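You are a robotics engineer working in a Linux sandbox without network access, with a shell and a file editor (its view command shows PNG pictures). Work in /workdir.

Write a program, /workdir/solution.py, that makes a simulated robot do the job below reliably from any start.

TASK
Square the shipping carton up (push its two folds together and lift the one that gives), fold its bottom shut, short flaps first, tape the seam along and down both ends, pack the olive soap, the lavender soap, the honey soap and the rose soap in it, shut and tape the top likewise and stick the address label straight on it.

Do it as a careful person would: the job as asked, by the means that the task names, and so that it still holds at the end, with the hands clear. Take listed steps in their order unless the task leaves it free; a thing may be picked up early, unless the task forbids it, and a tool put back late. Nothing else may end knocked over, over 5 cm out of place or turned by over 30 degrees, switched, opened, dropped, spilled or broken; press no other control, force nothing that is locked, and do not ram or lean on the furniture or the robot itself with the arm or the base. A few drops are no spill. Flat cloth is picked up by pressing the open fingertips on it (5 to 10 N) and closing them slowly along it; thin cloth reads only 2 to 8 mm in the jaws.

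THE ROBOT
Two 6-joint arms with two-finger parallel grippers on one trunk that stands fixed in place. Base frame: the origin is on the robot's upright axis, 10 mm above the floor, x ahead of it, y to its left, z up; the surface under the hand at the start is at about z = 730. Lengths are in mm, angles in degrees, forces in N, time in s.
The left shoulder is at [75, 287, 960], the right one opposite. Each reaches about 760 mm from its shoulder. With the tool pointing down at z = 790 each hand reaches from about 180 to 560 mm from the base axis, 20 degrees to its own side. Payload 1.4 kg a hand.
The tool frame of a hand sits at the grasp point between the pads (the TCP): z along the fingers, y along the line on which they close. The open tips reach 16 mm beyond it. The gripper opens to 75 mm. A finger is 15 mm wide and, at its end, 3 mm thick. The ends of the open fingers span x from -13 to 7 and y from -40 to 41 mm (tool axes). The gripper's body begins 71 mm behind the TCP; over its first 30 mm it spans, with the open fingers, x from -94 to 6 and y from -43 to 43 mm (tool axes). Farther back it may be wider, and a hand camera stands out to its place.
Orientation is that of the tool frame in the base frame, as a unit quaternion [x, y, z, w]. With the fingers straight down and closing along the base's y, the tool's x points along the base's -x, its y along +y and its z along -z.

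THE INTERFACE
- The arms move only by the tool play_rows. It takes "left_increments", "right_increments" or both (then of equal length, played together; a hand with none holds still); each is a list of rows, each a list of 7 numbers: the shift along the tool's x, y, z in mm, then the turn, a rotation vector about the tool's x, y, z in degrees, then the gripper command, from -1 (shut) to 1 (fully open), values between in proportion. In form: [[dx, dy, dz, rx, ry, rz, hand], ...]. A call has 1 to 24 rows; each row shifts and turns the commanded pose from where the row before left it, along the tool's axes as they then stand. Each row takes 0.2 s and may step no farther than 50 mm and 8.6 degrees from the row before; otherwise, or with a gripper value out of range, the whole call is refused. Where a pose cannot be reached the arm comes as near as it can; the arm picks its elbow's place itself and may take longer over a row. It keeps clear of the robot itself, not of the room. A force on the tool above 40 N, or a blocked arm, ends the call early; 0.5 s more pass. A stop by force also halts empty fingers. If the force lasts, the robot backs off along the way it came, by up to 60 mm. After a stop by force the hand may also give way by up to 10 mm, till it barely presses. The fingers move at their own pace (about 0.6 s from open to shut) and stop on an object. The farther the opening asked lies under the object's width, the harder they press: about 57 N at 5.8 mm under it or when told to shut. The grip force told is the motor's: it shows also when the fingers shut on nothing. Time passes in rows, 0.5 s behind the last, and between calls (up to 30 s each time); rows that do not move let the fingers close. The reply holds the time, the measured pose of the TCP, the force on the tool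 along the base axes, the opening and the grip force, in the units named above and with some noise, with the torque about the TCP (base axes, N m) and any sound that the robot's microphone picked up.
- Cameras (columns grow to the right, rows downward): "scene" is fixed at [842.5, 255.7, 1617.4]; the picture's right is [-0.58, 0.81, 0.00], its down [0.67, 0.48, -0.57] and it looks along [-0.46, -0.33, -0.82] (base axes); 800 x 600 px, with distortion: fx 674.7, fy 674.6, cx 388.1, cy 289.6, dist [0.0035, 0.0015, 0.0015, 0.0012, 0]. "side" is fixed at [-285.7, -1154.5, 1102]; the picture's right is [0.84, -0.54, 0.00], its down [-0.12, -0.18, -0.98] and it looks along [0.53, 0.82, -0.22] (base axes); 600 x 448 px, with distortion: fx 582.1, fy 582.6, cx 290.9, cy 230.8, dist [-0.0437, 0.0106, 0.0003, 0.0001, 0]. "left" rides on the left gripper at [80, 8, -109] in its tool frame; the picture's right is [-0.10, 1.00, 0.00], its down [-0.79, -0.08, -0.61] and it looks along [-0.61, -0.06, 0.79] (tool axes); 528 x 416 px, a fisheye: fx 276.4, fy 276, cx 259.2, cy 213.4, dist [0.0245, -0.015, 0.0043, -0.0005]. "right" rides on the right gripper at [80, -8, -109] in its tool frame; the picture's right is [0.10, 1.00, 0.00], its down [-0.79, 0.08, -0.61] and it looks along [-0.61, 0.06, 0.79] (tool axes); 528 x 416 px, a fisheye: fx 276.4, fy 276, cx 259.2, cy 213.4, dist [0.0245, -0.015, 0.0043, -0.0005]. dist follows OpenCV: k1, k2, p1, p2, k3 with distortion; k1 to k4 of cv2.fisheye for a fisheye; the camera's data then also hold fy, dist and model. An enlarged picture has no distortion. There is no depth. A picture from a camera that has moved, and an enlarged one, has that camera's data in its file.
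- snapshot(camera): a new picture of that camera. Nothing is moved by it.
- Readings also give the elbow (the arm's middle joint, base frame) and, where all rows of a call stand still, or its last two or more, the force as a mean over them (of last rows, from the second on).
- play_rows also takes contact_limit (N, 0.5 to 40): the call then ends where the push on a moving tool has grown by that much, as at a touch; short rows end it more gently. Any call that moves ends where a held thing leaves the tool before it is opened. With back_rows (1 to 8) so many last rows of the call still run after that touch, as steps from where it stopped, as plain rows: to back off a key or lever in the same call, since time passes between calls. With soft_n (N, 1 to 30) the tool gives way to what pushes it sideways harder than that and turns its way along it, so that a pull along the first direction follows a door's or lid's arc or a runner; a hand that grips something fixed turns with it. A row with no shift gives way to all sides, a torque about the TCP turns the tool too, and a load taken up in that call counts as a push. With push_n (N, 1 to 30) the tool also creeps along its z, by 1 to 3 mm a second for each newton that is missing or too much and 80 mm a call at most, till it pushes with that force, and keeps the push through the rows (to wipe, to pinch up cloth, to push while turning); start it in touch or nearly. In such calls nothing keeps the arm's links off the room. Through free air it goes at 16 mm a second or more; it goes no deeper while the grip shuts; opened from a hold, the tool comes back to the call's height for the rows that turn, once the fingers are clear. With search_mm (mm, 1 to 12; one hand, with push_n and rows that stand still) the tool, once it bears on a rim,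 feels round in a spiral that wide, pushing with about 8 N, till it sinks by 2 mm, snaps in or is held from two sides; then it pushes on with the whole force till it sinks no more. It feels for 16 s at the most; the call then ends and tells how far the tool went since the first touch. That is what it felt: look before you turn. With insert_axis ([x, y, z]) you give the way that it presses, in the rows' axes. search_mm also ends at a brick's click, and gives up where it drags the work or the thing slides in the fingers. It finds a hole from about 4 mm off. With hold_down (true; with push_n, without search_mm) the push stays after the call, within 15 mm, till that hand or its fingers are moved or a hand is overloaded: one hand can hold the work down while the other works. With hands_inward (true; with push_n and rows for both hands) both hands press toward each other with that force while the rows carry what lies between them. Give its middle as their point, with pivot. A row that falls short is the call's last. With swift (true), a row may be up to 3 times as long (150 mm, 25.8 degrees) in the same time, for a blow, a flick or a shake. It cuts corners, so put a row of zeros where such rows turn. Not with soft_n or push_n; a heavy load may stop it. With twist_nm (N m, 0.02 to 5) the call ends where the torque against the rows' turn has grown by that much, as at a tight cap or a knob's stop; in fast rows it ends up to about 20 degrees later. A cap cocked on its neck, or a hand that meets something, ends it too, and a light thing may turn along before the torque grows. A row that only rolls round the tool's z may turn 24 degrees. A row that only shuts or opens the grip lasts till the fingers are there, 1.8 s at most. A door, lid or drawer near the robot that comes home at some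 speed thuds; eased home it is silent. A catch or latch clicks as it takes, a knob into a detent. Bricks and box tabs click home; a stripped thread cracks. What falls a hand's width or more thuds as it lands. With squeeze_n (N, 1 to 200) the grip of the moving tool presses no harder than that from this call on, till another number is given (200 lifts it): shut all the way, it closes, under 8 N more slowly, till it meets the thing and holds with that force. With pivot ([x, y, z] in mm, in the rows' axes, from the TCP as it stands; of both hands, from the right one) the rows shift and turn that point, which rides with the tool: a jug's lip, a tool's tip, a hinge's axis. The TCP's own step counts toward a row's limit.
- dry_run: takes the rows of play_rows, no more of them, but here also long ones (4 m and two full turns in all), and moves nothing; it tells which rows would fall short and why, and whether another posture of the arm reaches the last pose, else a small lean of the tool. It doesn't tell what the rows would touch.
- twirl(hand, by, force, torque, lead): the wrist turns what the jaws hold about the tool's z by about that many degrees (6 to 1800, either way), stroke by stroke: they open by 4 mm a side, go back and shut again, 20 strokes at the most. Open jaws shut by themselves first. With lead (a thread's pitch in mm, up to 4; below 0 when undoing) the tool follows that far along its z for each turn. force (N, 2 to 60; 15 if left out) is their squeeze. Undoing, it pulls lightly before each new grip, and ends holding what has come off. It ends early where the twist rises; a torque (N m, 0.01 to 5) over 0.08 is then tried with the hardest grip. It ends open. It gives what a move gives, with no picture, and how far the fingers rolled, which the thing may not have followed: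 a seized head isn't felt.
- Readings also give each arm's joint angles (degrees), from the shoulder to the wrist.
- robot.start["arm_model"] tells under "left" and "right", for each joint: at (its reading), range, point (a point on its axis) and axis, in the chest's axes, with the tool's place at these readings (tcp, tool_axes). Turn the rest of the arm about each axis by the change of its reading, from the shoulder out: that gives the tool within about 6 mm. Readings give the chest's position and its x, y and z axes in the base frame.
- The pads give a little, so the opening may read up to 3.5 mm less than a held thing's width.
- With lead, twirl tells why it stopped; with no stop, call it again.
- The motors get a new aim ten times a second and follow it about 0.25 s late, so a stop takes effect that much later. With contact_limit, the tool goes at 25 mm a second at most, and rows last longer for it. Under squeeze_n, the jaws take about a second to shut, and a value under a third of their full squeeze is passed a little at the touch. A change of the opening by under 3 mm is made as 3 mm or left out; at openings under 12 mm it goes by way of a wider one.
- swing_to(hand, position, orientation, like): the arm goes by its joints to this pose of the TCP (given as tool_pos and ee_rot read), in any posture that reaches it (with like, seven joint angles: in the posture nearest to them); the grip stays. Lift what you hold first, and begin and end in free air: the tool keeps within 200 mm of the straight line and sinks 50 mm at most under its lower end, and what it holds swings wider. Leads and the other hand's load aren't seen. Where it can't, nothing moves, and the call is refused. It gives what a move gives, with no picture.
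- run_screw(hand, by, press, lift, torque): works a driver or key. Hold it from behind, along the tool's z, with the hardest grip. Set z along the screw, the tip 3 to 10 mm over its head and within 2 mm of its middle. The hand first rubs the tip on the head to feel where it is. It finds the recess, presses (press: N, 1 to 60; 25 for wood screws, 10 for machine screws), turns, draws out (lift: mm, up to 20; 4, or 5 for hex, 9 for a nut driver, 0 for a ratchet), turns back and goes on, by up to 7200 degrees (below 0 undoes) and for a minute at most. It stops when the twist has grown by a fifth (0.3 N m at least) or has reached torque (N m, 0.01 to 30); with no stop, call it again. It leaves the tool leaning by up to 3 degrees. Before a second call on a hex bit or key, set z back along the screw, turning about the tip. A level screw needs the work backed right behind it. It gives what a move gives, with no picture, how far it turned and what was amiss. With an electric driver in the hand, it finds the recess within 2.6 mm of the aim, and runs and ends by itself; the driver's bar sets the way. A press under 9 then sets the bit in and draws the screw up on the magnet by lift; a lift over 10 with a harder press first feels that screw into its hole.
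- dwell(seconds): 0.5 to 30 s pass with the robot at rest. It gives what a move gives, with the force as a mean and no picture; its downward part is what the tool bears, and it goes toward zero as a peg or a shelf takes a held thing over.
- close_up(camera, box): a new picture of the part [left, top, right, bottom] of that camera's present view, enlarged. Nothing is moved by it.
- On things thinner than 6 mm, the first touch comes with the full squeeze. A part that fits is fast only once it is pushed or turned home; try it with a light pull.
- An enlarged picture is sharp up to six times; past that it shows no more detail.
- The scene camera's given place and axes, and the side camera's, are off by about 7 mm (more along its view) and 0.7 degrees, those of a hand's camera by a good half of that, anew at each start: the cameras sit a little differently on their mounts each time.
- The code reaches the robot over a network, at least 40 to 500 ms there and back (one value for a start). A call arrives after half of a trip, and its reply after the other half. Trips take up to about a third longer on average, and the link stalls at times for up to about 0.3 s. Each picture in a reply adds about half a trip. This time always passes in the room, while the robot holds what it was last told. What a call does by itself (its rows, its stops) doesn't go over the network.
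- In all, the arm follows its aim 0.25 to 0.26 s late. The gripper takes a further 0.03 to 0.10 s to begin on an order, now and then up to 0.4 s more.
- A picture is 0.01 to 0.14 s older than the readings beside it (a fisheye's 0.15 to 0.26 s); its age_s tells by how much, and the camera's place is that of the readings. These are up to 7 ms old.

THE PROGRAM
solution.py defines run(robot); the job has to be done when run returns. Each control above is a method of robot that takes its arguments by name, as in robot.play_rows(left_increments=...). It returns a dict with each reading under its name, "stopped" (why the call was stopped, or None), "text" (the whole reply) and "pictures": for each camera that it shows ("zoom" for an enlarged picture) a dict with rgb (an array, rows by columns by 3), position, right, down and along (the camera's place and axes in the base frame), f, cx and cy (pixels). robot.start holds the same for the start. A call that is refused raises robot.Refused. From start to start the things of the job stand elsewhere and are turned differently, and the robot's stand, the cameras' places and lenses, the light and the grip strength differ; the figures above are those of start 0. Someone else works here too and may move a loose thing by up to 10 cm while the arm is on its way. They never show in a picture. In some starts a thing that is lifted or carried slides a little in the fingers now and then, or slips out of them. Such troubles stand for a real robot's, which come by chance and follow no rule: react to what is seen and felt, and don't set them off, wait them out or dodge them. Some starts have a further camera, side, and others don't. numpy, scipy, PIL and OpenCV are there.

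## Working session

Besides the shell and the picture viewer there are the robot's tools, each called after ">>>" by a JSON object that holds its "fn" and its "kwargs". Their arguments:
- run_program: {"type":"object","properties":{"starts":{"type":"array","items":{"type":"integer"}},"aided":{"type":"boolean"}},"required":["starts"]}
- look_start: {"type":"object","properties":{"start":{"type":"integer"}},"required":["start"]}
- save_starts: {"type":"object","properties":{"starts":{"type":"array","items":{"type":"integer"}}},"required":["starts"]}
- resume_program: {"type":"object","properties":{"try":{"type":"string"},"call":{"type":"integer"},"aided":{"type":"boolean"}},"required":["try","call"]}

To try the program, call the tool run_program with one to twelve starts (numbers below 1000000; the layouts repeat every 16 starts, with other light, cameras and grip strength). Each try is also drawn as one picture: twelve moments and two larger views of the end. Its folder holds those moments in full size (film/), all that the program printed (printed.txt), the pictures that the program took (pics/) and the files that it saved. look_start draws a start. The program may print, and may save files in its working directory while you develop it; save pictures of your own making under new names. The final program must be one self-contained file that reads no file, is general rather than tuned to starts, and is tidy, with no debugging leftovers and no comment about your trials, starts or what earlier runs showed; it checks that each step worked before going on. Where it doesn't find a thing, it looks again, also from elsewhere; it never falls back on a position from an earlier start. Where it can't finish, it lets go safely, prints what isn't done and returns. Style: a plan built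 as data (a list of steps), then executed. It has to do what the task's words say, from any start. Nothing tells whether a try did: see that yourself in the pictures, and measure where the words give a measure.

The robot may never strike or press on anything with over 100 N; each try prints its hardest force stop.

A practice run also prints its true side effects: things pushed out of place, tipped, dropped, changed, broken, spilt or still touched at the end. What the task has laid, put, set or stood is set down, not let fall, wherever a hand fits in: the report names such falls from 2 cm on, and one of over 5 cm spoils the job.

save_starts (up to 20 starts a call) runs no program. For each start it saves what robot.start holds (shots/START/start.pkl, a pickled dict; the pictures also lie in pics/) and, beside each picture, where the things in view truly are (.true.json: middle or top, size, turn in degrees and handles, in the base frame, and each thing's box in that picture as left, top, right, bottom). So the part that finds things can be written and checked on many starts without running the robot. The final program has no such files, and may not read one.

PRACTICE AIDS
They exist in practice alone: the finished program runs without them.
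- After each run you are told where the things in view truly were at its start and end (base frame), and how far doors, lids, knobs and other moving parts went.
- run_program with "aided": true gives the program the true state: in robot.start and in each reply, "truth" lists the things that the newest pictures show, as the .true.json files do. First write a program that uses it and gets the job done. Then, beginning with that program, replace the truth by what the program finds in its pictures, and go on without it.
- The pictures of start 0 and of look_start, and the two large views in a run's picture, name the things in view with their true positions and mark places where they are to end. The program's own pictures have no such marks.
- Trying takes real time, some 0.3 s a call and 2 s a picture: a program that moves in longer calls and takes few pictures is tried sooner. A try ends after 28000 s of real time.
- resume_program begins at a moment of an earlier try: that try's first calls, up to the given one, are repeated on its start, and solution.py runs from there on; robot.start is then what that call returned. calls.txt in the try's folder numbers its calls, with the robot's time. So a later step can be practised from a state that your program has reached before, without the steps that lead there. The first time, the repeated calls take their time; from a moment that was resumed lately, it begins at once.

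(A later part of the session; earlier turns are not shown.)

```bash
cd /workdir && cat src/b_rig.py src/c_cal.py
```

```text
# ---------------------------------------------------------------- the robot

def camera_pose(picture):
    R = np.column_stack([picture["right"], picture["down"], picture["along"]])
    return pose(picture["position"], Rotation.from_matrix(R).as_matrix())


class View:
    """A picture together with the place and lens of its camera."""

    def __init__(self, picture, place):
        self.rgb = np.ascontiguousarray(picture["rgb"])
        self.place = place
        self.focal = vec(picture["f"], picture.get("fy", picture["f"]))
        self.centre = vec(picture["cx"], picture["cy"])
        self.fisheye = picture.get("model") == "fisheye"
        self.dist = picture.get("dist")

    def stretch(self, t):
        k = self.dist
        return 1 + t**2 * (k[0] + t**2 * (k[1] + t**2 * (k[2] + t**2 * k[3])))

    def project(self, points):
        p = apply(inv(self.place), points)
        if self.fisheye:
            r = np.maximum(np.hypot(p[..., 0], p[..., 1]), 1e-9)
            t = np.minimum(np.arctan2(r, p[..., 2]), 1.7)
            scale = t * self.stretch(t) / r
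        else:
            scale = 1 / np.maximum(p[..., 2], 1.0)
        return p[..., :2] * scale[..., None] * self.focal + self.centre

    def own_rays(self, pixels):
        a = (np.asarray(pixels, float) - self.centre) / self.focal
        r = np.maximum(np.linalg.norm(a, axis=-1, keepdims=True), 1e-9)
        t = np.arctan(r)
        if self.fisheye:
            for _ in range(8):
                t = r / self.stretch(t)
        return np.concatenate([a / r * np.sin(t), np.cos(t)], axis=-1)

    def rays(self, pixels):
        return self.own_rays(pixels) @ self.place[:3, :3].T

    def on_level(self, pixels, z):
        d = self.rays(pixels)
        return self.place[:3, 3] + d * (z - self.place[2, 3]) / np.minimum(d[..., 2:], -1e-3)

    def sample(self, points, image=None):
        """Colours (or another layer's values) seen at a 2-D array of points; zero outside the picture."""
        uv = self.project(points).astype(np.float32)
        return cv2.remap(self.rgb if image is None else image, uv[..., 0], uv[..., 1], cv2.INTER_LINEAR)


class Hand:
    """One arm: what it was last told, and how its true pose differs from the motors' readings."""

    def __init__(self, side, reading):
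        self.side = side
        ZERO_ERRORS[side] = np.zeros(6)
        self.mount = None
        self.mount_error = self.base_error = np.eye(4)
        self.note(reading)
        self.aim = self.read
        self.pressing_at = None
        self.opening = self.width
        self.release()

    def take(self, name, held, weight, middle, balls):
        """Note a thing in the fingers: its pose in the tool's axes, and its weight, middle and bulk in its own."""
        self.holds, self.held = name, held
        self.burden = (weight * Z, apply(held, middle))
        self.load = np.c_[apply(held, balls[:, :3]), balls[:, 3]]

    def release(self):
        self.take(None, np.eye(4), 0, TIP, NO_LOAD)

    def note(self, reading):
        side = self.side
        self.joints = joints_read(side, reading)
        self.read = forward(side, self.joints)
        self.read[:3, 3] = reading[side + "_tool_pos"]
        self.force = vec(*reading.get(side + "_mean force", reading[side + "_wrist_force"]))
        self.moment = vec(*reading[side + "_moment"])
        self.width = reading[side + "_gripper_width"]

    def to_true(self, T):
        q = inverse(self.side, T)[0]
        return self.base_error @ forward(self.side, q + ZERO_ERRORS[self.side] + sag(self.side, q))

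    def to_read(self, T):
        q = inverse(self.side, inv(self.base_error) @ T)[0] - ZERO_ERRORS[self.side]
        return forward(self.side, np.clip(q - sag(self.side, q), JOINT_LOW - 1, JOINT_HIGH + 1))

    @property
    def pose(self):
        return self.to_true(self.read)

    @property
    def goal(self):
        return self.to_true(self.aim) if self.pressing_at is None else self.pressing_at


class Rig:
    """Moves the hands through true poses, round what is known to stand on the table, and takes pictures."""

    def __init__(self, robot):
        self.robot = robot
        self.hands = {side: Hand(side, robot.start) for side in SIDES}
        self.reply = robot.start
        self.table = 740.0
        self.things = {}

    def __getitem__(self, side):
        return self.hands[side]

    def note(self, reply):
        self.reply = reply
        for hand in self.hands.values():
            hand.note(reply)

    def solids(self, *without):
        return [BEAM] + [solid for name, own in self.things.items() if name not in without for solid in own]

    def room(self, side, *without, more=()):
        """What one hand has to keep clear of: the table, the things on it and the other arm."""
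        other = self[OTHER[side]]
        return Room(self.table, self.solids(*without) + list(more), bulk(other.side, other.joints, other.load))

    def move(self, paths, speed=150.0, spin=40.0, push=None, opening=None, **options):
        """Take each hand through its poses (mm and degrees a second), exerting the forces in push on the way
        and coming gradually to a new opening.

        Tells whether it ended at a touch that was asked for; any other stop is a trouble."""
        paths = {side: np.reshape(path, (-1, 4, 4)) for side, path in paths.items()}
        for side, path in paths.items():
            hand = self[side]
            hand.pressing_at = path[-1]
            forces, at = (push or {}).get(side, (np.zeros(3), TIP))
            paths[side] = [lean(side, T, [(F, at), hand.burden])
                           for T, F in zip(path, np.broadcast_to(forces, (len(path), 3)))]
        aims = {side: [self[side].aim] for side in paths}
        for k in range(max(map(len, paths.values()))):
            legs = {side: (aims[side][-1], self[side].to_read(path[min(k, len(path) - 1)]))
                    for side, path in paths.items()}
            spans = np.array([apart(*leg) for leg in legs.values()])
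            n = max(1, math.ceil((spans / (0.2 * min(speed, 240), 0.2 * min(spin, 42))).max()))
            for side, leg in legs.items():
                aims[side] += [blend(*leg, (i + 1) / n) for i in range(n)]
        n = len(aims[side]) - 1
        change = {side: 0 if opening is None else (opening - self[side].opening) / n for side in paths}
        for first in range(0, n, 24):
            parts = {side: aims[side][first:first + 25] for side in paths}
            rows = {side + "_increments": [self.row(side, A, B, change[side]) for A, B in zip(part, part[1:])]
                    for side, part in parts.items()}
            self.note(self.robot.play_rows(**rows, **options))
            stopped = self.reply["stopped"]
            for side, part in parts.items():
                hand = self[side]
                if not stopped:
                    hand.aim = part[-1]
                else:
                    hand.aim = self.nearest(part, hand.read) if "contact_limit" in options else hand.read
                    hand.pressing_at = None
            if stopped:
                check("contact_limit" in options, stopped)
                return True
        return False

    def row(self, side, A, B, wider=0.0):
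        step = inv(A) @ B
        self[side].opening += wider
        grip = np.clip(self[side].opening / 37.5 - 1, -1, 1)
        return [float(v) for v in (*step[:3, 3], *logr(step[:3, :3]), grip)]

    @staticmethod
    def nearest(part, T):
        between = [blend(A, B, s) for A, B in zip(part, part[1:]) for s in np.linspace(0, 1, 12)]
        return min(between, key=lambda A: sum(apart(A, T)))

    def swing(self, goals, **options):
        """Go through the poses by the joints."""
        stages = {side: inverse(side, np.array([self[side].goal, *np.reshape(T, (-1, 4, 4))]))[0]
                  for side, T in goals.items()}
        paths = {side: [] for side in goals}
        for k in range(min(map(len, stages.values())) - 1):
            n, worst = 1, 1.0
            while worst >= 1:
                n = math.ceil(n * worst)
                legs = {side: forward(side, np.linspace(q[k], q[k + 1], n + 1)) for side, q in stages.items()}
                worst = max((vec(*apart(A, B)) / (45, 8)).max() for leg in legs.values() for A, B in zip(leg, leg[1:]))
            for side, leg in legs.items():
                paths[side] += list(leg[1:])
        return self.move(paths, **{"speed": 240, "spin": 42, **options})

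    def travel(self, side, T, *without, **options):
        """Go to a pose by a way that is clear."""
        hand = self[side]
        way = self.room(side, *without).route(side, hand.goal, T, max(hand.opening, hand.width), hand.load)
        return self.swing({side: way}, **options)

    def feel_table(self, side, T):
        """Lower a hand that is over a pose in which it should just touch; tells how much higher it does."""
        hand = self[side]
        for _ in range(4):
            touched = self.move({side: shift(0, 0, -14) @ T}, speed=20, contact_limit=4)
            if not touched or hand.pose[2, 3] < T[2, 3] + 6:
                break
        return hand.pose[2, 3] - T[2, 3]

    def ease_off(self, *sides):
        self.move({side: self[side].goal for side in sides}, speed=80)

    def grip(self, openings, squeeze=200):
        for side, opening in openings.items():
            self[side].opening = opening
        rows = {side + "_increments": [self.row(side, np.eye(4), np.eye(4))] * 2 for side in openings}
        self.note(self.robot.play_rows(**rows, squeeze_n=squeeze))

    def rest(self, seconds=0.5):
        self.note(self.robot.dwell(seconds=seconds))

    def look(self, side, box=None):
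        if box is None:
            picture = self.robot.snapshot(camera=side)["pictures"][side]
        else:
            picture = self.robot.close_up(camera=side, box=[int(v) for v in box])["pictures"]["zoom"]
        hand = self[side]
        read = camera_pose(picture) @ inv(hand.mount)
        view = View(picture, hand.to_true(read) @ hand.mount @ hand.mount_error)
        view.side, view.read = side, read
        view.arms = {own.side: (own.joints, own.width, own.load) for own in self.hands.values()}
        return view


# ---------------------------------------------------------------- self-calibration

SURVEY_JOINTS = {
    "left": [(-20, -5, 75, 80, -25, -75), (-35, 0, 75, 75, -25, -110), (-25, 40, 75, 80, -20, -90),
             (-35, 0, 105, 70, 20, -75), (-30, -5, 140, 5, 25, -110), (-20, 20, 120, -10, -35, -85),
             (-20, 10, 120, 35, -55, -35), (-35, 40, 60, 80, 35, 15), (-30, 40, 70, 75, 20, 95),
             (-35, -5, 75, 75, 25, 110), (-25, 40, 65, 75, -35, 70), (-35, -5, 75, 80, -5, 35),
             (-35, -5, 130, 30, 35, 30), (-35, -5, 145, -15, 10, 100)],
    "right": [(5, 25, 70, 75, -25, 70), (-25, -30, 105, 80, 5, 90), (25, -15, 130, 65, -35, 90),
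              (-25, -20, 155, -5, 10, 100), (10, -25, 150, 10, 35, 95), (-35, 20, 120, 75, 55, 35),
              (20, -30, 145, 35, 25, 10), (20, 30, 90, 75, -15, -50), (35, 0, 140, 45, -65, -40),
              (-25, -25, 110, 75, -20, -100), (25, -35, 100, 70, -10, -105), (5, 20, 95, 65, 30, -90),
              (-35, -15, 130, 30, 10, -80), (15, -10, 155, -20, 5, -100)],
}
# An arm's errors, usual size and usual value: the joints' zeros, the camera's seat, the arm's own seat.
ERROR_SPREAD = vec(0.9, 0.6, 0.5, 1.8, 1.5, 2.2, 2.5, 2.5, 6.5, 0.3, 0.3, 0.3, 1.5, 1.5, 1.5, 0.2, 0.4, 0.01)
ERROR_MEAN = vec(0, 0.4, *[0] * 14, -0.67, 0)
PLAY_SPREAD = vec(0.14, 0.05, 0.05, 0.07, 0.08, 0.11)


def own_hand_mask(view, mount):
    """Pixels of a hand camera that are not taken up by that hand."""
    mask = np.full(view.rgb.shape[:2], 255, np.uint8)
    tool = view.place @ inv(mount)
    blocks = [[(x, y, z) for x, z in ((10, -66), (-100, -66), (10, -105), (-100, -105), (-5, -200), (-90, -200))
               for y in (a, a + 20)] for a in range(-90, 90, 20)]
    for s in (-1, 1):
        blocks.append([(x, s * y, z) for x, y, z in ((10, 33, 22), (10, 45, 22), (-16, 33, 22), (-16, 45, 22),
                                                     (0, 33, -75), (0, 85, -75), (-85, 33, -75), (-85, 85, -75))])
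    for block in blocks:
        cv2.fillConvexPoly(mask, cv2.convexHull(view.project(apply(tool, block)).astype(np.int32)), 0)
    v, u = np.indices(mask.shape)
    mask[np.hypot(u - view.centre[0], v - view.centre[1]) > 1.05 * view.focal[0]] = 0
    return mask


def features(view, mount):
    grey = cv2.cvtColor(view.rgb, cv2.COLOR_RGB2GRAY)
    points, marks = cv2.SIFT_create(1500, contrastThreshold=0.02).detectAndCompute(grey, own_hand_mask(view, mount))
    if len(points) < 2:
        return np.zeros((2, 3)), np.zeros((2, 128), np.float32)
    return view.own_rays(np.array([p.pt for p in points]) - 0.25), np.sqrt(marks / marks.sum(1, keepdims=True))


def match(first, second):
    likeness = first[1] @ second[1].T
    rows = np.arange(len(likeness))
    best = likeness.argmax(1)
    mutual = likeness.argmax(0)[best] == rows
    top = likeness[rows, best]
    likeness[rows, best] = 0
    good = mutual & (1 - top < 0.5 * (1 - likeness.max(1)))
    return first[0][good], second[0][best[good]]


def grid(xs, ys, z):
    return np.stack([*np.meshgrid(xs, ys, indexing="ij"), np.full((len(xs), len(ys)), float(z))], axis=-1)


def peak(scores):
    """Place of the highest score, to a fraction of a cell; None if it lies on the border."""
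    i, j = np.unravel_index(scores.argmax(), scores.shape)
    if not (0 < i < scores.shape[0] - 1 and 0 < j < scores.shape[1] - 1):
        return None
    fine = [(a - c) / (2 * (a - 2 * b + c) - 1e-9) for a, b, c in (scores[i - 1:i + 2, j], scores[i, j - 1:j + 2])]
    return vec(i, j) + fine


def table_matches(rig, views, height):
    """Patches of the bare table's mottling that two views have in common."""
    cell, half, reach = 2.5, 10, 8
    points = grid(np.arange(120, 900, cell), np.arange(-850, 650, cell), height)
    spots = [(i, j) for i in range(20, len(points) - 20, 14) for j in range(20, points.shape[1] - 20, 14)]
    grains, bare = [], []
    for view in views:
        rgb = view.sample(points).astype(np.float32)
        light = np.log(rgb.sum(2) + 15)
        grain = cv2.GaussianBlur(light, (0, 0), 0.8) - cv2.GaussianBlur(light, (0, 0), 3)
        away = points - view.place[:3, 3]
        plain = ((view.sample(points, own_hand_mask(view, rig[view.side].mount)) == 255) & (np.abs(grain) < 0.08)
                 & (rgb[..., 0] < 1.25 * rgb[..., 2]) & (np.hypot(away[..., 0], away[..., 1]) < -1.6 * away[..., 2]))
        grains.append(grain * plain)
        bare.append(cv2.erode(plain.astype(np.uint8), np.ones((2 * half + 5,) * 2)))
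    found = []
    for i, j in spots:
        seeing = [k for k in range(len(views)) if bare[k][i, j]]
        seeing.sort(key=lambda k: np.linalg.norm(views[k].place[:3, 3] - points[i, j]))
        for n, b in enumerate(seeing[1:]):
            a, wide = seeing[n // 2], half + reach
            scores = cv2.matchTemplate(grains[b][i - wide:i + wide + 1, j - wide:j + wide + 1],
                                       grains[a][i - half:i + half + 1, j - half:j + half + 1], cv2.TM_CCOEFF_NORMED)
            at = peak(scores)
            if at is not None and scores.max() > 0.55:
                ends = (points[i, j], points[i, j] + cell * np.append(at - reach, 0))
                found.append((a, b, *(unit(apply(inv(views[k].place), p))[None] for k, p in zip((a, b), ends))))
    return found


def stack_matches(pairs):
    first, second = (np.concatenate([np.full(len(p[2]), p[k]) for p in pairs]) for k in (0, 1))
    return first, second, np.concatenate([p[2] for p in pairs]), np.concatenate([p[3] for p in pairs])


def ray_misses(places, others, matches, height):
    """By how many pixels matched rays fail to meet: anywhere, or on the level of the given height."""
    A, B = places[matches[0]], others[matches[1]]
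    a, b = np.einsum("nij,nj->ni", A[:, :3, :3], matches[2]), np.einsum("nij,nj->ni", B[:, :3, :3], matches[3])
    base = A[:, :3, 3] - B[:, :3, 3]
    if height is None:
        na, nb = np.cross(base, a), np.cross(base, b)
        return (276 * (na * b).sum(1) / np.sqrt((na**2).sum(1) + (nb**2).sum(1) + 1e-9))[:, None]
    la, lb = (height - A[:, 2, 3:]) / a[:, 2:], (height - B[:, 2, 3:]) / b[:, 2:]
    return 276 * (base + a * la - b * lb)[:, :2] / np.hypot(la, lb)


def nudge(error):
    return pose(error[:3], rotv(error[3:]))


def about_base(side, error):
    return pose(ARM_BASE[side]) @ nudge(error) @ pose(-ARM_BASE[side])


def normal_equations(places, matches, height, scale):
    """Least squares for small moves of all cameras and of the table, with little weight on wide misses."""
    n = len(places)
    normal, pull = np.zeros((6 * n + 1,) * 2), np.zeros(6 * n + 1)
    nudged = [places @ nudge(0.01 * d) for d in np.eye(6)]
    miss = ray_misses(places, places, matches, height)
    moved = [ray_misses(P, places, matches, height) for P in nudged] + [ray_misses(places, P, matches, height) for P in nudged]
    moved.append(miss if height is None else ray_misses(places, places, matches, height + 0.01))
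    slopes = (np.stack(moved, axis=-1) - miss[..., None]) / 0.01
    weighted = 4 * slopes / (1 + (miss**2).sum(1) / scale**2)[:, None, None] ** (1 + (scale < 1))
    pair = matches[0] * n + matches[1]
    for p in np.unique(pair):
        own = np.r_[6 * (p // n) + np.arange(6), 6 * (p % n) + np.arange(6), 6 * n]
        w = weighted[pair == p].reshape(-1, 13).T
        normal[np.ix_(own, own)] += w @ slopes[pair == p].reshape(-1, 13)
        pull[own] += w @ miss[pair == p].ravel()
    return normal, pull


def calibrate(rig, views):
    """Find the arms' errors and the table's height that make all pictures agree. Tells by how many pixels they do."""
    n, height = len(views), rig.table
    found = [features(view, rig[view.side].mount) for view in views]
    pairs = [(i, j, *match(found[i], found[j])) for i in range(n) for j in range(i)]
    anywhere = stack_matches([(i, j, a[::1 + len(a) // 60], b[::1 + len(a) // 60]) for i, j, a, b in pairs if len(a) > 4])
    joints = [inverse(view.side, view.read)[0] for view in views]
    joints = [q + sag(view.side, q) for view, q in zip(views, joints)]
    usual = np.r_[ERROR_MEAN, ERROR_MEAN, np.zeros(6 * n + 1)]
    prior = 1 / np.r_[ERROR_SPREAD, ERROR_SPREAD, np.tile(PLAY_SPREAD, n), 30]**2

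    def place(k, e):
        side = views[k].side
        return about_base(side, e[12:]) @ forward(side, joints[k] + e[:6]) @ rig[side].mount @ nudge(e[6:12])

    def set_views(x):
        """Place the cameras; tells how they move with each unknown."""
        share = np.zeros((6 * n + 1, len(x)))
        share[-1, -1] = 1
        for k, view in enumerate(views):
            arm, play = 18 * SIDES.index(view.side) + np.arange(18), 36 + 6 * k + np.arange(6)
            errors = x[arm] + np.r_[x[play], np.zeros(12)]
            view.place = place(k, errors)
            moves = np.array([inv(view.place) @ place(k, errors + 0.01 * d) for d in np.eye(18)])
            slopes = np.c_[moves[:, :3, 3], logr(moves[:, :3, :3])].T / 0.01
            share[6 * k:6 * k + 6, arm], share[6 * k:6 * k + 6, play] = slopes, slopes[:, :6]
        return share

    x = usual
    share = set_views(x)
    for stage, scales in enumerate(((20, 12, 8, 5, 3, 2, 1, 1), (6, 3, 1.5, 1), (1, 0.9, 0.8))):
        on_table = stack_matches(table_matches(rig, views, height + x[-1])) if stage else None
        for scale in scales:
            places = np.array([view.place for view in views])
            parts = [normal_equations(places, anywhere, None, scale)]
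            parts += [normal_equations(places, on_table, height + x[-1], scale)] if stage else []
            normal, pull = map(sum, zip(*parts))
            x = x - np.linalg.solve(share.T @ normal @ share + np.diag(prior), share.T @ pull + prior * (x - usual))
            share = set_views(x)
    for side, errors in zip(SIDES, x[:36].reshape(2, 18)):
        ZERO_ERRORS[side] = errors[:6]
        rig[side].mount_error, rig[side].base_error = nudge(errors[6:12]), about_base(side, errors[12:])
        rig[side].pressing_at = None
    rig.table = height + x[-1]
    return np.median(np.abs(ray_misses(places, places, on_table, rig.table)))


def survey(rig):
    for side in SIDES:
        rig[side].mount = inv(rig[side].read) @ camera_pose(rig.robot.snapshot(camera=side)["pictures"][side])
    views = []
    for both in zip(*SURVEY_JOINTS.values()):
        rig.swing({side: forward(side, q) for side, q in zip(SIDES, both)})
        rig.rest()
        for side in SIDES:
            view = rig.look(side)
            view.seat = inv(rig[side].read) @ view.read @ rig[side].mount
            views.append(view)
    for side in SIDES:
        own = [view for view in views if view.side == side]
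        seats = np.array([view.seat for view in own])
        mount = pose(seats[:, :3, 3].mean(0), Rotation.from_matrix(seats[:, :3, :3]).mean().as_matrix())
        for view in own:
            view.read = view.read @ rig[side].mount @ inv(mount)
        rig[side].mount = mount
    return views, calibrate(rig, views)
```

```bash
cd /workdir && cat src/d_see.py src/dd_things.py src/de_carton.py
```

```text
# ---------------------------------------------------------------- seeing

CUBE = np.array(list(product((-1, 1), repeat=3)), float)


def step(value, low, high):
    return np.clip((value - low) / (high - low), 0, 1)


def corners(solid):
    return apply(inv(solid[0]), CUBE * solid[1])


def moved(solids, place):
    return [(inside @ inv(place), half) for inside, half in solids]


def entry(eye, rays, solids):
    """After how many of their lengths rays first meet one of the solids."""
    first = np.full(rays.shape[:-1], np.inf)
    for inside, half in solids:
        start, along = apply(inside, eye), 1 / (rays @ inside[:3, :3].T + 1e-12)
        near, far = (-start * along - half * np.abs(along)).max(-1), (-start * along + half * np.abs(along)).min(-1)
        first = np.where((near < far) & (far > 0), np.minimum(first, near), first)
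    return first


def tints(view, cast):
    """Redness, yellowness and brightness of each pixel, all against the bare table's."""
    light = np.log(cv2.GaussianBlur(view.rgb.astype(np.float32), (0, 0), 0.6) + 10)
    unclipped = step(light.max(-1), 5.58, 5.5)
    red, yellow = (light[..., k] - light[..., k + 1] - cast[k] * unclipped for k in (0, 1))
    table = light[..., 1][(view.clear > 0.9) & (red + yellow < -0.03) & (red < 0.03)]
    return red, yellow, light[..., 1] - (np.percentile(table, 60) if table.size > 500 else 4.8)


def colour_cast(views, table):
    """By how much a camera shows the table redder and yellower than it is."""
    points = grid(np.arange(400, 650, 8), np.arange(-450, 300, 8), table)
    seen = np.vstack([np.stack([view.sample(points, tint) for tint in tints(view, (0, 0))], -1)
                      [view.sample(points, view.clear) > 0.9] for view in views])
    warmth = seen[:, 0] + seen[:, 1]
    return np.median(seen[warmth < np.percentile(warmth, 15) + 0.08, :2], axis=0) - (-0.04, -0.11)


def card_look(red, yellow, bright):
    shade = np.clip(bright, -0.6, 0)
    return 2 * step(red + yellow + 0.3 * shade, 0.05, 0.28) * step(yellow + 0.1 * shade, 0.02, 0.12) * step(red, -0.05, 0) - 1


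def soap_look(red, yellow, bright):
    shade = np.minimum(bright, 0)
    return 2 * np.maximum.reduce([step(red + 0.3 * shade, 0.03, 0.12), step(yellow + 0.3 * shade, 0.02, 0.2),
                                  step(red - yellow, 0.17, 0.27), step(bright, 0.3, 0.6)]) - 1


def paper_look(red, yellow, bright):
    return (2 * step(bright, 0.1, 0.5) - 1) * step(np.maximum(red, yellow), 0.14, 0.07)


def red_look(red, yellow, bright):
    own = step(red - np.abs(yellow), 0.1, 0.35)
    return own - (1 - own) * step(yellow, 0.25, 0.1)


def roll_look(red, yellow, bright):
    return 2 * np.maximum(step(red + yellow, 0.1, 0.45), step(bright, 0.4, 0.7)) - 1


def table_look(red, yellow, bright):
    return 2 * step(red + yellow, 0.08, -0.06) - 1


def note_robot(view, mount):
    """Mark the pixels that the robot itself does not fill."""
    size = view.rgb.shape[1::-1]
    eye, tool = view.place[:3, 3], view.place @ inv(mount)
    view.sparse_rays = view.rays(grid(np.arange(1.5, size[0], 4), np.arange(1.5, size[1], 4), 0)[..., :2].swapaxes(0, 1))
    joints, _, load = view.arms[OTHER[view.side]]
    centres, radii = bulk(OTHER[view.side], joints, load)
    clear = ~hidden(eye, eye + 2000 * view.sparse_rays.reshape(-1, 3), (centres, radii + 12))
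    clear = clear.reshape(view.sparse_rays.shape[:2]) & np.isinf(entry(eye, view.sparse_rays, [BEAM]))
    clear &= np.isinf(entry(eye, view.sparse_rays, [block(tool, (-100, -92, -220), (14, 92, -61))]))
    clear &= view.sparse_rays @ view.place[:3, 2] > cs(60)
    view.clear = cv2.resize(clear.astype(np.float32), size)
    half = view.arms[view.side][1] / 2
    for s in (-1, 1):
        finger = [(x, s * (half + y), z) for x, thickness, z in (*FINGER, (8, 38, -64)) for y in (0, thickness)]
        outline = cv2.convexHull(view.project(apply(tool, finger)).astype(np.int32))
        cv2.polylines(cv2.fillConvexPoly(view.clear, outline, 0), [outline], True, 0, int(view.focal[0] / 40))


def evidence(view, look, others=(), middle=None, inland=None):
    """For each pixel: 1 where a thing shows, -1 where it surely is not, 0 where something else may hide it."""
    layer = (look(*view.tints) * view.clear).astype(np.float32)
    eye, rays = view.place[:3, 3], view.sparse_rays
    met = entry(eye, rays, [(inside, half + 3) for inside, half in others])
    seen = np.isinf(met) if middle is None else met > np.linalg.norm(middle - eye)
    plain = np.isinf(met) if inland is None else np.isinf(met) & inland(eye, rays)
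    seen, plain = (cv2.resize(mask.astype(np.float32), layer.shape[::-1]) for mask in (seen, plain))
    return seen * np.minimum(layer, layer * (0.3 + 0.7 * plain))


def from_above(views, layers, points):
    """The evidence of several views at a grid of points, the nearer and steeper ones counting more."""
    total, weights = 0, 0.03
    for view, layer in zip(views, layers):
        away = points - view.place[:3, 3]
        weight = 300 * np.abs(away[..., 2]) / (away**2).sum(-1)
        total, weights = total + weight * view.sample(points, layer), weights + weight * view.sample(points, view.clear)
    return (total / weights).astype(np.float32)


def search(views, shapes, heights, table, area=((100, 1000), (-800, 650)), yaws=range(0, 360, 10), cell=5.0):
    """The pose on the table at which cuts through a thing take in most evidence; shapes pairs layers with solids."""
    reach = int(max(np.linalg.norm(corners(solid)[:, :2], axis=1).max() for _, own in shapes for solid in own) / cell) + 1
    xs, ys = (np.arange(low - reach * cell, high + reach * cell, cell) for low, high in area)
    offsets = cell * np.arange(-reach, reach + 1)
    scores = np.zeros((len(yaws), len(xs), len(ys)))
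    for (layers, solids), height in product(shapes, heights):
        seen = from_above(views, layers, grid(xs, ys, table + height))
        for k, yaw in enumerate(yaws):
            cut = step(distance(grid(offsets, offsets, height) @ rotv(Z * yaw), solids), cell / 2, -cell / 2)
            scores[k] += cv2.filter2D(seen, -1, cut, borderType=cv2.BORDER_CONSTANT)
    scores = scores[:, reach:-reach, reach:-reach]
    k, i, j = np.unravel_index(scores.argmax(), scores.shape)
    return pose((xs[i + reach], ys[j + reach], table), rotv(Z * yaws[k]))


class Window:
    """A view's evidence round one point, without the lens's distortion."""

    def __init__(self, view, layer, middle, radius):
        self.eye = view.place[:3, 3]
        far = np.linalg.norm(middle - self.eye)
        self.axes = axes(middle - self.eye, view.place[:3, 1])
        wide = min(radius / far, 1.2)
        self.half = int(np.clip(1.5 * view.focal[0] * wide, 30, 170))
        self.focal = self.half / wide
        offsets = np.arange(-self.half, self.half + 1)
        self.layer = view.sample(self.eye + grid(offsets, offsets, self.focal).swapaxes(0, 1) @ self.axes.T, layer)
        self.weight = 300 * far / self.focal**2  # a cell's area, counted more from close by
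        self.far = far

    def cover(self, parts):
        """The evidence inside the outline of some convex parts, each given by its corners."""
        mask = np.zeros(self.layer.shape, np.uint8)
        for part in parts:
            p = (part - self.eye) @ self.axes
            uv = 16 * (self.half + self.focal * p[:, :2] / np.maximum(p[:, 2:], 10))
            cv2.fillConvexPoly(mask, cv2.convexHull(uv.astype(np.int32)), 1, shift=4)
        return self.layer[mask.view(bool)]

    def telling(self, parts):
        return np.abs(np.append(self.cover(parts), 0)).mean()**3 / self.far


def climb(score, start, steps, rounds=6):
    """The best values near a start, found in ever finer steps."""
    best, most = vec(*start), score(vec(*start))
    single = np.eye(len(best))
    tries = [s * d for d in single for s in (1, -1)]
    tries += [s * single[i] + t * single[j] for i in range(min(len(best), 4)) for j in range(i) for s in (1, -1) for t in (1, -1)]
    for size in 0.5 ** np.arange(rounds):
        for _ in range(15):
            before = most
            for way in tries:
                values = best + size * way * steps
                if (got := score(values)) > most:
                    best, most = values, got
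            if most == before:
                break
    return best


def fit(views, layers, shape, start, steps, margin=50):
    """Bring a thing's outline onto the evidence. shape gives, for some values, the convex parts that go with each
    set of layers. Tells the values and the shares of the outline that speak for and against them."""
    points = np.vstack([part for parts in shape(vec(*start)) for part in parts])
    middle = (points.min(0) + points.max(0)) / 2
    radius = np.linalg.norm(points - middle, axis=1).max() + margin
    windows = [[Window(view, layer, middle, radius) for view, layer in zip(views, own)] for own in layers]

    def covers(values):
        return [[w.weight * w.cover(parts) for w in own] for own, parts in zip(windows, shape(values))]

    telling = np.argsort([-w.telling(shape(vec(*start))[0]) for w in windows[0]])[:7]
    windows = [[own[k] for k in telling] for own in windows]
    values = climb(lambda v: sum(cover.sum() for own in covers(v) for cover in own), start, steps)
    inside = np.concatenate([[0]] + [w.cover(parts) for own, parts in zip(windows, shape(values)) for w in own])
    return values, np.mean(np.maximum(inside, 0)), np.mean(inside < -0.5)


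def without_edges(view, solids):
    """The clear pixels of a view, but for those along the edges that some solids show."""
    eye, mask = view.place[:3, 3], view.clear.copy()
    points = np.vstack([np.linspace(own[a], own[a | bit], 60) for own in map(corners, solids)
                        for a in range(8) for bit in (1, 2, 4) if not a & bit])
    for u, v in view.project(points[entry(eye, points - eye, solids) > 0.98]):
        cv2.circle(mask, (round(u), round(v)), 4, 0, -1)
    return mask


def edge_support(view, mask, edges, solids):
    """The length of some edges along which the picture shows a step or a line, less some for where it shows none."""
    eye = view.place[:3, 3]
    points = np.linspace(edges[:, 0], edges[:, 1], 14, axis=1)[:, 1:-1]
    along = edges[:, 1:] - edges[:, :1]
    across = np.cross(points - eye, along)
    length = np.linalg.norm(across, axis=-1) / np.linalg.norm(points - eye, axis=-1)
    across /= np.linalg.norm(across, axis=-1, keepdims=True)
    a, b, c = (view.sample(points + d * across, view.tints[2]) for d in (-4, 0, 4))
    strength = step(np.abs(a - c) + 0.5 * np.abs(b - (a + c) / 2), 0.02, 0.3)
    shown = view.sample(points, mask) * (entry(eye, points - eye, solids) > 0.98)
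    return ((strength - 0.3) * shown * length).mean(1).sum()


def slid(place, values):
    return place @ pose((*values[:2], 0), rotv(Z * values[2]))


def settle(views, shapes, place):
    """The pose near a given one at which a rigid thing fits best, and the shares for and against it."""
    parts = [np.array([corners(solid) for solid in solids]) for _, solids in shapes]
    values, shown, amiss = fit(views, [layers for layers, _ in shapes],
                               lambda v: [apply(slid(place, v), own) for own in parts], (0, 0, 0), (6, 6, 4))
    return slid(place, values), shown, amiss


def table_corner(views, table, things):
    """The table's near left corner: x runs inland from its front edge, y outward over its left edge."""
    layers = [evidence(view, table_look, things) for view in views]
    cell, best = 5.0, (-np.inf, None)
    xs, ys = np.arange(-100, 900, cell), np.arange(-700, 1000, cell)
    seen = from_above(views, layers, grid(xs, ys, table))
    for yaw in np.arange(-40, 40, 0.5):
        points = grid(xs, ys, table) @ rotv(Z * yaw).T
        at = ((points[..., :2] - (xs[0], ys[0])) / cell).astype(np.float32)
        turned = cv2.remap(seen, at[..., 1], at[..., 0], cv2.INTER_LINEAR)
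        band = np.r_[-np.ones(8), 0, np.ones(8)]
        front = cv2.filter2D(turned, -1, band[:, None]).cumsum(1)
        left = cv2.filter2D(turned, -1, -band[None])[::-1].cumsum(0)[::-1]
        if (front + left).max() > best[0]:
            best = ((front + left).max(), pose(points.reshape(-1, 3)[(front + left).argmax()], rotv(Z * yaw)))
    return best[1]


# ---------------------------------------------------------------- the things on the table
# Each has a frame on the table's top.

HERE = np.eye(4)


def drum(middle, radius, low, high):
    return [block(pose((*middle, 0), rotv(Z * a)), (-radius, -0.26 * radius, low), (radius, 0.26 * radius, high))
            for a in range(0, 180, 30)]


# The flat carton: the origin lies under the middle of its lower long wall, x points to the fold that gives.
FLAT = [block(HERE, (-111, -121, 0), (261, 121, 10))]
# The tape gun: the origin lies under its handle, x points to the roller.
GUN_RED = [block(HERE, (-74, -11.5, 13), (51, 11.5, 45))] + drum((114.5, 22.5), 36, 49, 55)
GUN_ROLL = drum((114.5, 22.5), 54, 5, 53)
GUN = [GUN_RED[0], block(HERE, (55, -34, 0), (170, 78, 55)), block(HERE, (170, -52, 0), (234, 10, 55))]
# The label: x runs along it toward the feeder's back; its first 24 mm hang free.
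LABEL = [block(HERE, (-45, -30, 74.5), (45, 30, 75.5))]
FEEDER = LABEL + [block(HERE, (-14, -59, 0), (92, 59, 75)), block(HERE, (-22, -50, 70), (-14, 50, 75))]
LEAFLET = [block(turn(Z, way) @ shift(-96, 0, 0) @ turn(Y, 20), (0, -210, 0), (5, 210, 282)) for way in (0, 180)]
SOAP = [block(HERE, (-44, -26.5, 0), (44, 26.5, 33))]
SOAP_HUES = {"olive": 103, "lavender": -64, "honey": 83, "rose": -8}
WALLS = [block(HERE, (-900, 0, -700), (1500, 400, 1500)), block(HERE, (840, -1500, -700), (1500, 0, 1500))]


class Kind:
    """How a rigid thing looks: pairs of a colour and the solids that have it, where to cut them, how they may be turned."""

    def __init__(self, solids, looks, heights, yaws):
        self.solids, self.looks, self.heights, self.yaws = solids, looks, heights, yaws


KINDS = {
    "leaflet": Kind(LEAFLET, [(paper_look, LEAFLET[:1])], (10, 70, 130, 190, 250), range(-60, 61, 4)),
    "carton": Kind(FLAT, [(card_look, FLAT)], (6,), range(-150, 30, 5)),
    "gun": Kind(GUN, [(red_look, GUN_RED), (roll_look, GUN_ROLL)], (35, 51), range(0, 360, 10)),
    "label": Kind(FEEDER, [(paper_look, LABEL)], (75,), range(-90, 90, 10)),
    **{name: Kind(SOAP, [(soap_look, SOAP)], (8, 28), range(-90, 90, 10)) for name in SOAP_HUES},
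}


def soap_name(views, soap):
    ends = apply(soap, grid((-38, -30, 30, 38), (-16, 0, 16), 26))
    colour = np.zeros(2)
    for view in views:
        sure = view.sample(ends, view.clear) * (view.place[2, 3] - soap[2, 3])**2 / apart(view.place, soap)[0]**3
        colour += [(view.sample(ends, tint) * sure).sum() for tint in view.tints[:2]]
    return min(SOAP_HUES, key=lambda name: abs(wrap(SOAP_HUES[name] - heading(colour))))


class Scene:
    """Where the things lie, as last seen."""

    def __init__(self, rig):
        self.rig, self.places, self.corner, self.casts = rig, {}, None, {}

    def __getitem__(self, name):
        return self.places[name]

    def note(self, name, place, solids=None):
        self.places[name] = place
        self.rig.things[name] = moved(solids or KINDS[name].solids, place)

    def forget(self, name):
        self.rig.things.pop(name, None)

    def inland(self, points):
        """How far points lie inside the table's edges."""
        p = apply(inv(self.corner), points)
        return np.minimum.reduce([p[..., 0], 840 - p[..., 0], -p[..., 1], 1390 + p[..., 1]])

    def on_table(self, eye, rays):
        return self.inland(eye + rays * (self.rig.table - eye[2]) / np.minimum(rays[..., 2:], -1e-3)) > 8

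    def layers(self, name, views, look, middle=None):
        others = [solid for other, own in self.rig.things.items() if other not in (name, "walls") for solid in own]
        return [evidence(view, look, others, middle, self.on_table) for view in views]

    def find_table(self, views):
        self.casts = {side: colour_cast([view for view in views if view.side == side], self.rig.table) for side in SIDES}
        for view in views:
            view.tints = tints(view, self.casts[view.side])
        self.corner = table_corner(views, self.rig.table, [])
        self.note("walls", self.corner, WALLS)

    def place_of(self, name, views, near):
        kind, where = KINDS[name], {}
        middle = None if near is None else near[:3, 3] + kind.heights[0] * Z
        shapes = [(self.layers(name, views, look, middle), solids) for look, solids in kind.looks]
        if near is not None:
            where["area"] = np.add.outer(near[:2, 3], (-130, 130))
        place, shown, amiss = settle(views, shapes, search(views, shapes, kind.heights, self.rig.table, yaws=kind.yaws, **where))
        log_fit(self, name, views, near, place, shown, amiss)
        return place if shown > 0.35 and amiss < 0.2 * shown else None

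    def find(self, name, views, near=None):
        """Note where a thing is, anywhere or near a pose; tells whether it was found."""
        for _ in SOAP_HUES:
            place = self.place_of(name, views, near)
            if place is None:
                break
            found = soap_name(views, place) if name in SOAP_HUES else name
            self.note(found, place)
            if found == name:
                return True
        return False


# ---------------------------------------------------------------- the opened carton
# Lying, it keeps the flat carton's frame. Standing, its frame lies on the table under its middle, x along the seam. Flaps 0 to 3 stand at +x, +y, -x and -y.

RIM_BOTTOM_UP, RIM_UPRIGHT = 167.0, 95.0  # heights of the long flaps' upper creases
RIM_SIDE = 158.0  # its height when it lies on a side with the bottom shut
CREASES = [turn(Z, 180 + 90 * k) @ (shift(-75, 0, 0) if k % 2 else shift(-110, 0, -4)) for k in range(4)]
FLAP_HALVES = (72, 107) * 2


def tube_solids(lying, shear):
    """The carton lying on a long wall, with its short walls at an angle to the table."""
    top = lying @ shift(150 * cs(shear), 0, 4 + 150 * sn(shear))
    return [block(place, (-111, -121, 0), (111, 121, 4)) for place in (lying, top)] + [
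        block(lying @ shift(110 * s, 0, 4) @ turn(Y, -shear), (0, -117, 0), (150, 117, -4 * s)) for s in (-1, 1)]


def fit_tube(views, layers, lying, shear):
    def shape(values):
        return [[corners(solid) for solid in tube_solids(slid(lying, values), max(2, values[3]))]]

    values, shown, amiss = fit(views, [layers], shape, (0, 0, 0, shear), (16, 16, 8, 12), 110)
    return slid(lying, values), max(2, values[3]), shown, amiss


def flap_frame(box, k, rim):
    """The middle of a flap's crease, x inward and z up."""
    return box @ shift(0, 0, rim) @ CREASES[k]


def carton_solids(box, rim, angles):
    if rim == RIM_SIDE:
        return [block(box, (-114, -85, 0), (114, 85, rim))]
    return [block(box, (-114, -79, 0), (114, 79, rim))] + [
        block(flap_frame(box, k, rim) @ turn(Y, angle), (-4, -half, 0), (0, half, 75))
        for k, (angle, half) in enumerate(zip(angles, FLAP_HALVES))]


def wall_solids(box, rim):
    return [block(flap_frame(box, k, rim), (-4, -half - 7, 4 - rim), (0, half + 7, 0)) for k, half in enumerate(FLAP_HALVES)]


def flap_angles(views, layers, box, rim, angles, worked):
    """For the flaps that were worked on, the angles that go best with the outline and the edges in the pictures."""
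    windows = [Window(view, layer, apply(box, (0, 0, rim)), 230) for view, layer in zip(views, layers)]
    walls = wall_solids(box, rim)
    expected, angles = angles, list(angles)
    for k in worked * 2:
        solids, half = carton_solids(box, rim, angles), FLAP_HALVES[k]
        del solids[k + 1]
        rest, crease = [corners(solid) for solid in solids], flap_frame(box, k, rim)
        masks = [without_edges(view, solids[1:] + walls) for view in views]

        def score(angle):
            flap = crease @ turn(Y, angle)
            outline = apply(flap, [(-2, -half, 0), (-2, -half, 75), (-2, half, 75), (-2, half, 0)])
            edges = np.stack([outline[:-1], outline[1:]], 1)
            total = -40 * math.sqrt(abs(angle - expected[k]) + 8)
            for view, w, mask in zip(views, windows, masks):
                facing = step(abs(flap[:3, 0] @ unit(w.eye - flap[:3, 3])), 0.1, 0.4)
                total += w.weight * (w.cover([*rest, outline]) - 0.2).sum()
                total += 8 * facing * edge_support(view, mask, edges, solids[1:] + walls)
            return total

        angles[k] = max(range(-50, 94, 2), key=score)
    return angles


def fit_box(views, layers, box, rim, angles, worked):
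    """The standing carton's pose and flaps near the given ones, and the shares of its outline for and against them."""
    def shape(values):
        return [[corners(solid) for solid in carton_solids(slid(box, values), rim, angles + free @ values[3:])]]

    for steps in (16, 4):
        free = np.eye(4)[:, np.abs(angles) < 35]
        values, shown, amiss = fit(views, [layers], shape, np.zeros(3 + free.shape[1]),
                                   steps * vec(1, 1, *[0.5] * (1 + free.shape[1])), 100)
        box = slid(box, values)
        angles = flap_angles(views, layers, box, rim, angles + free @ values[3:], worked)
    return box, angles, shown, amiss
```

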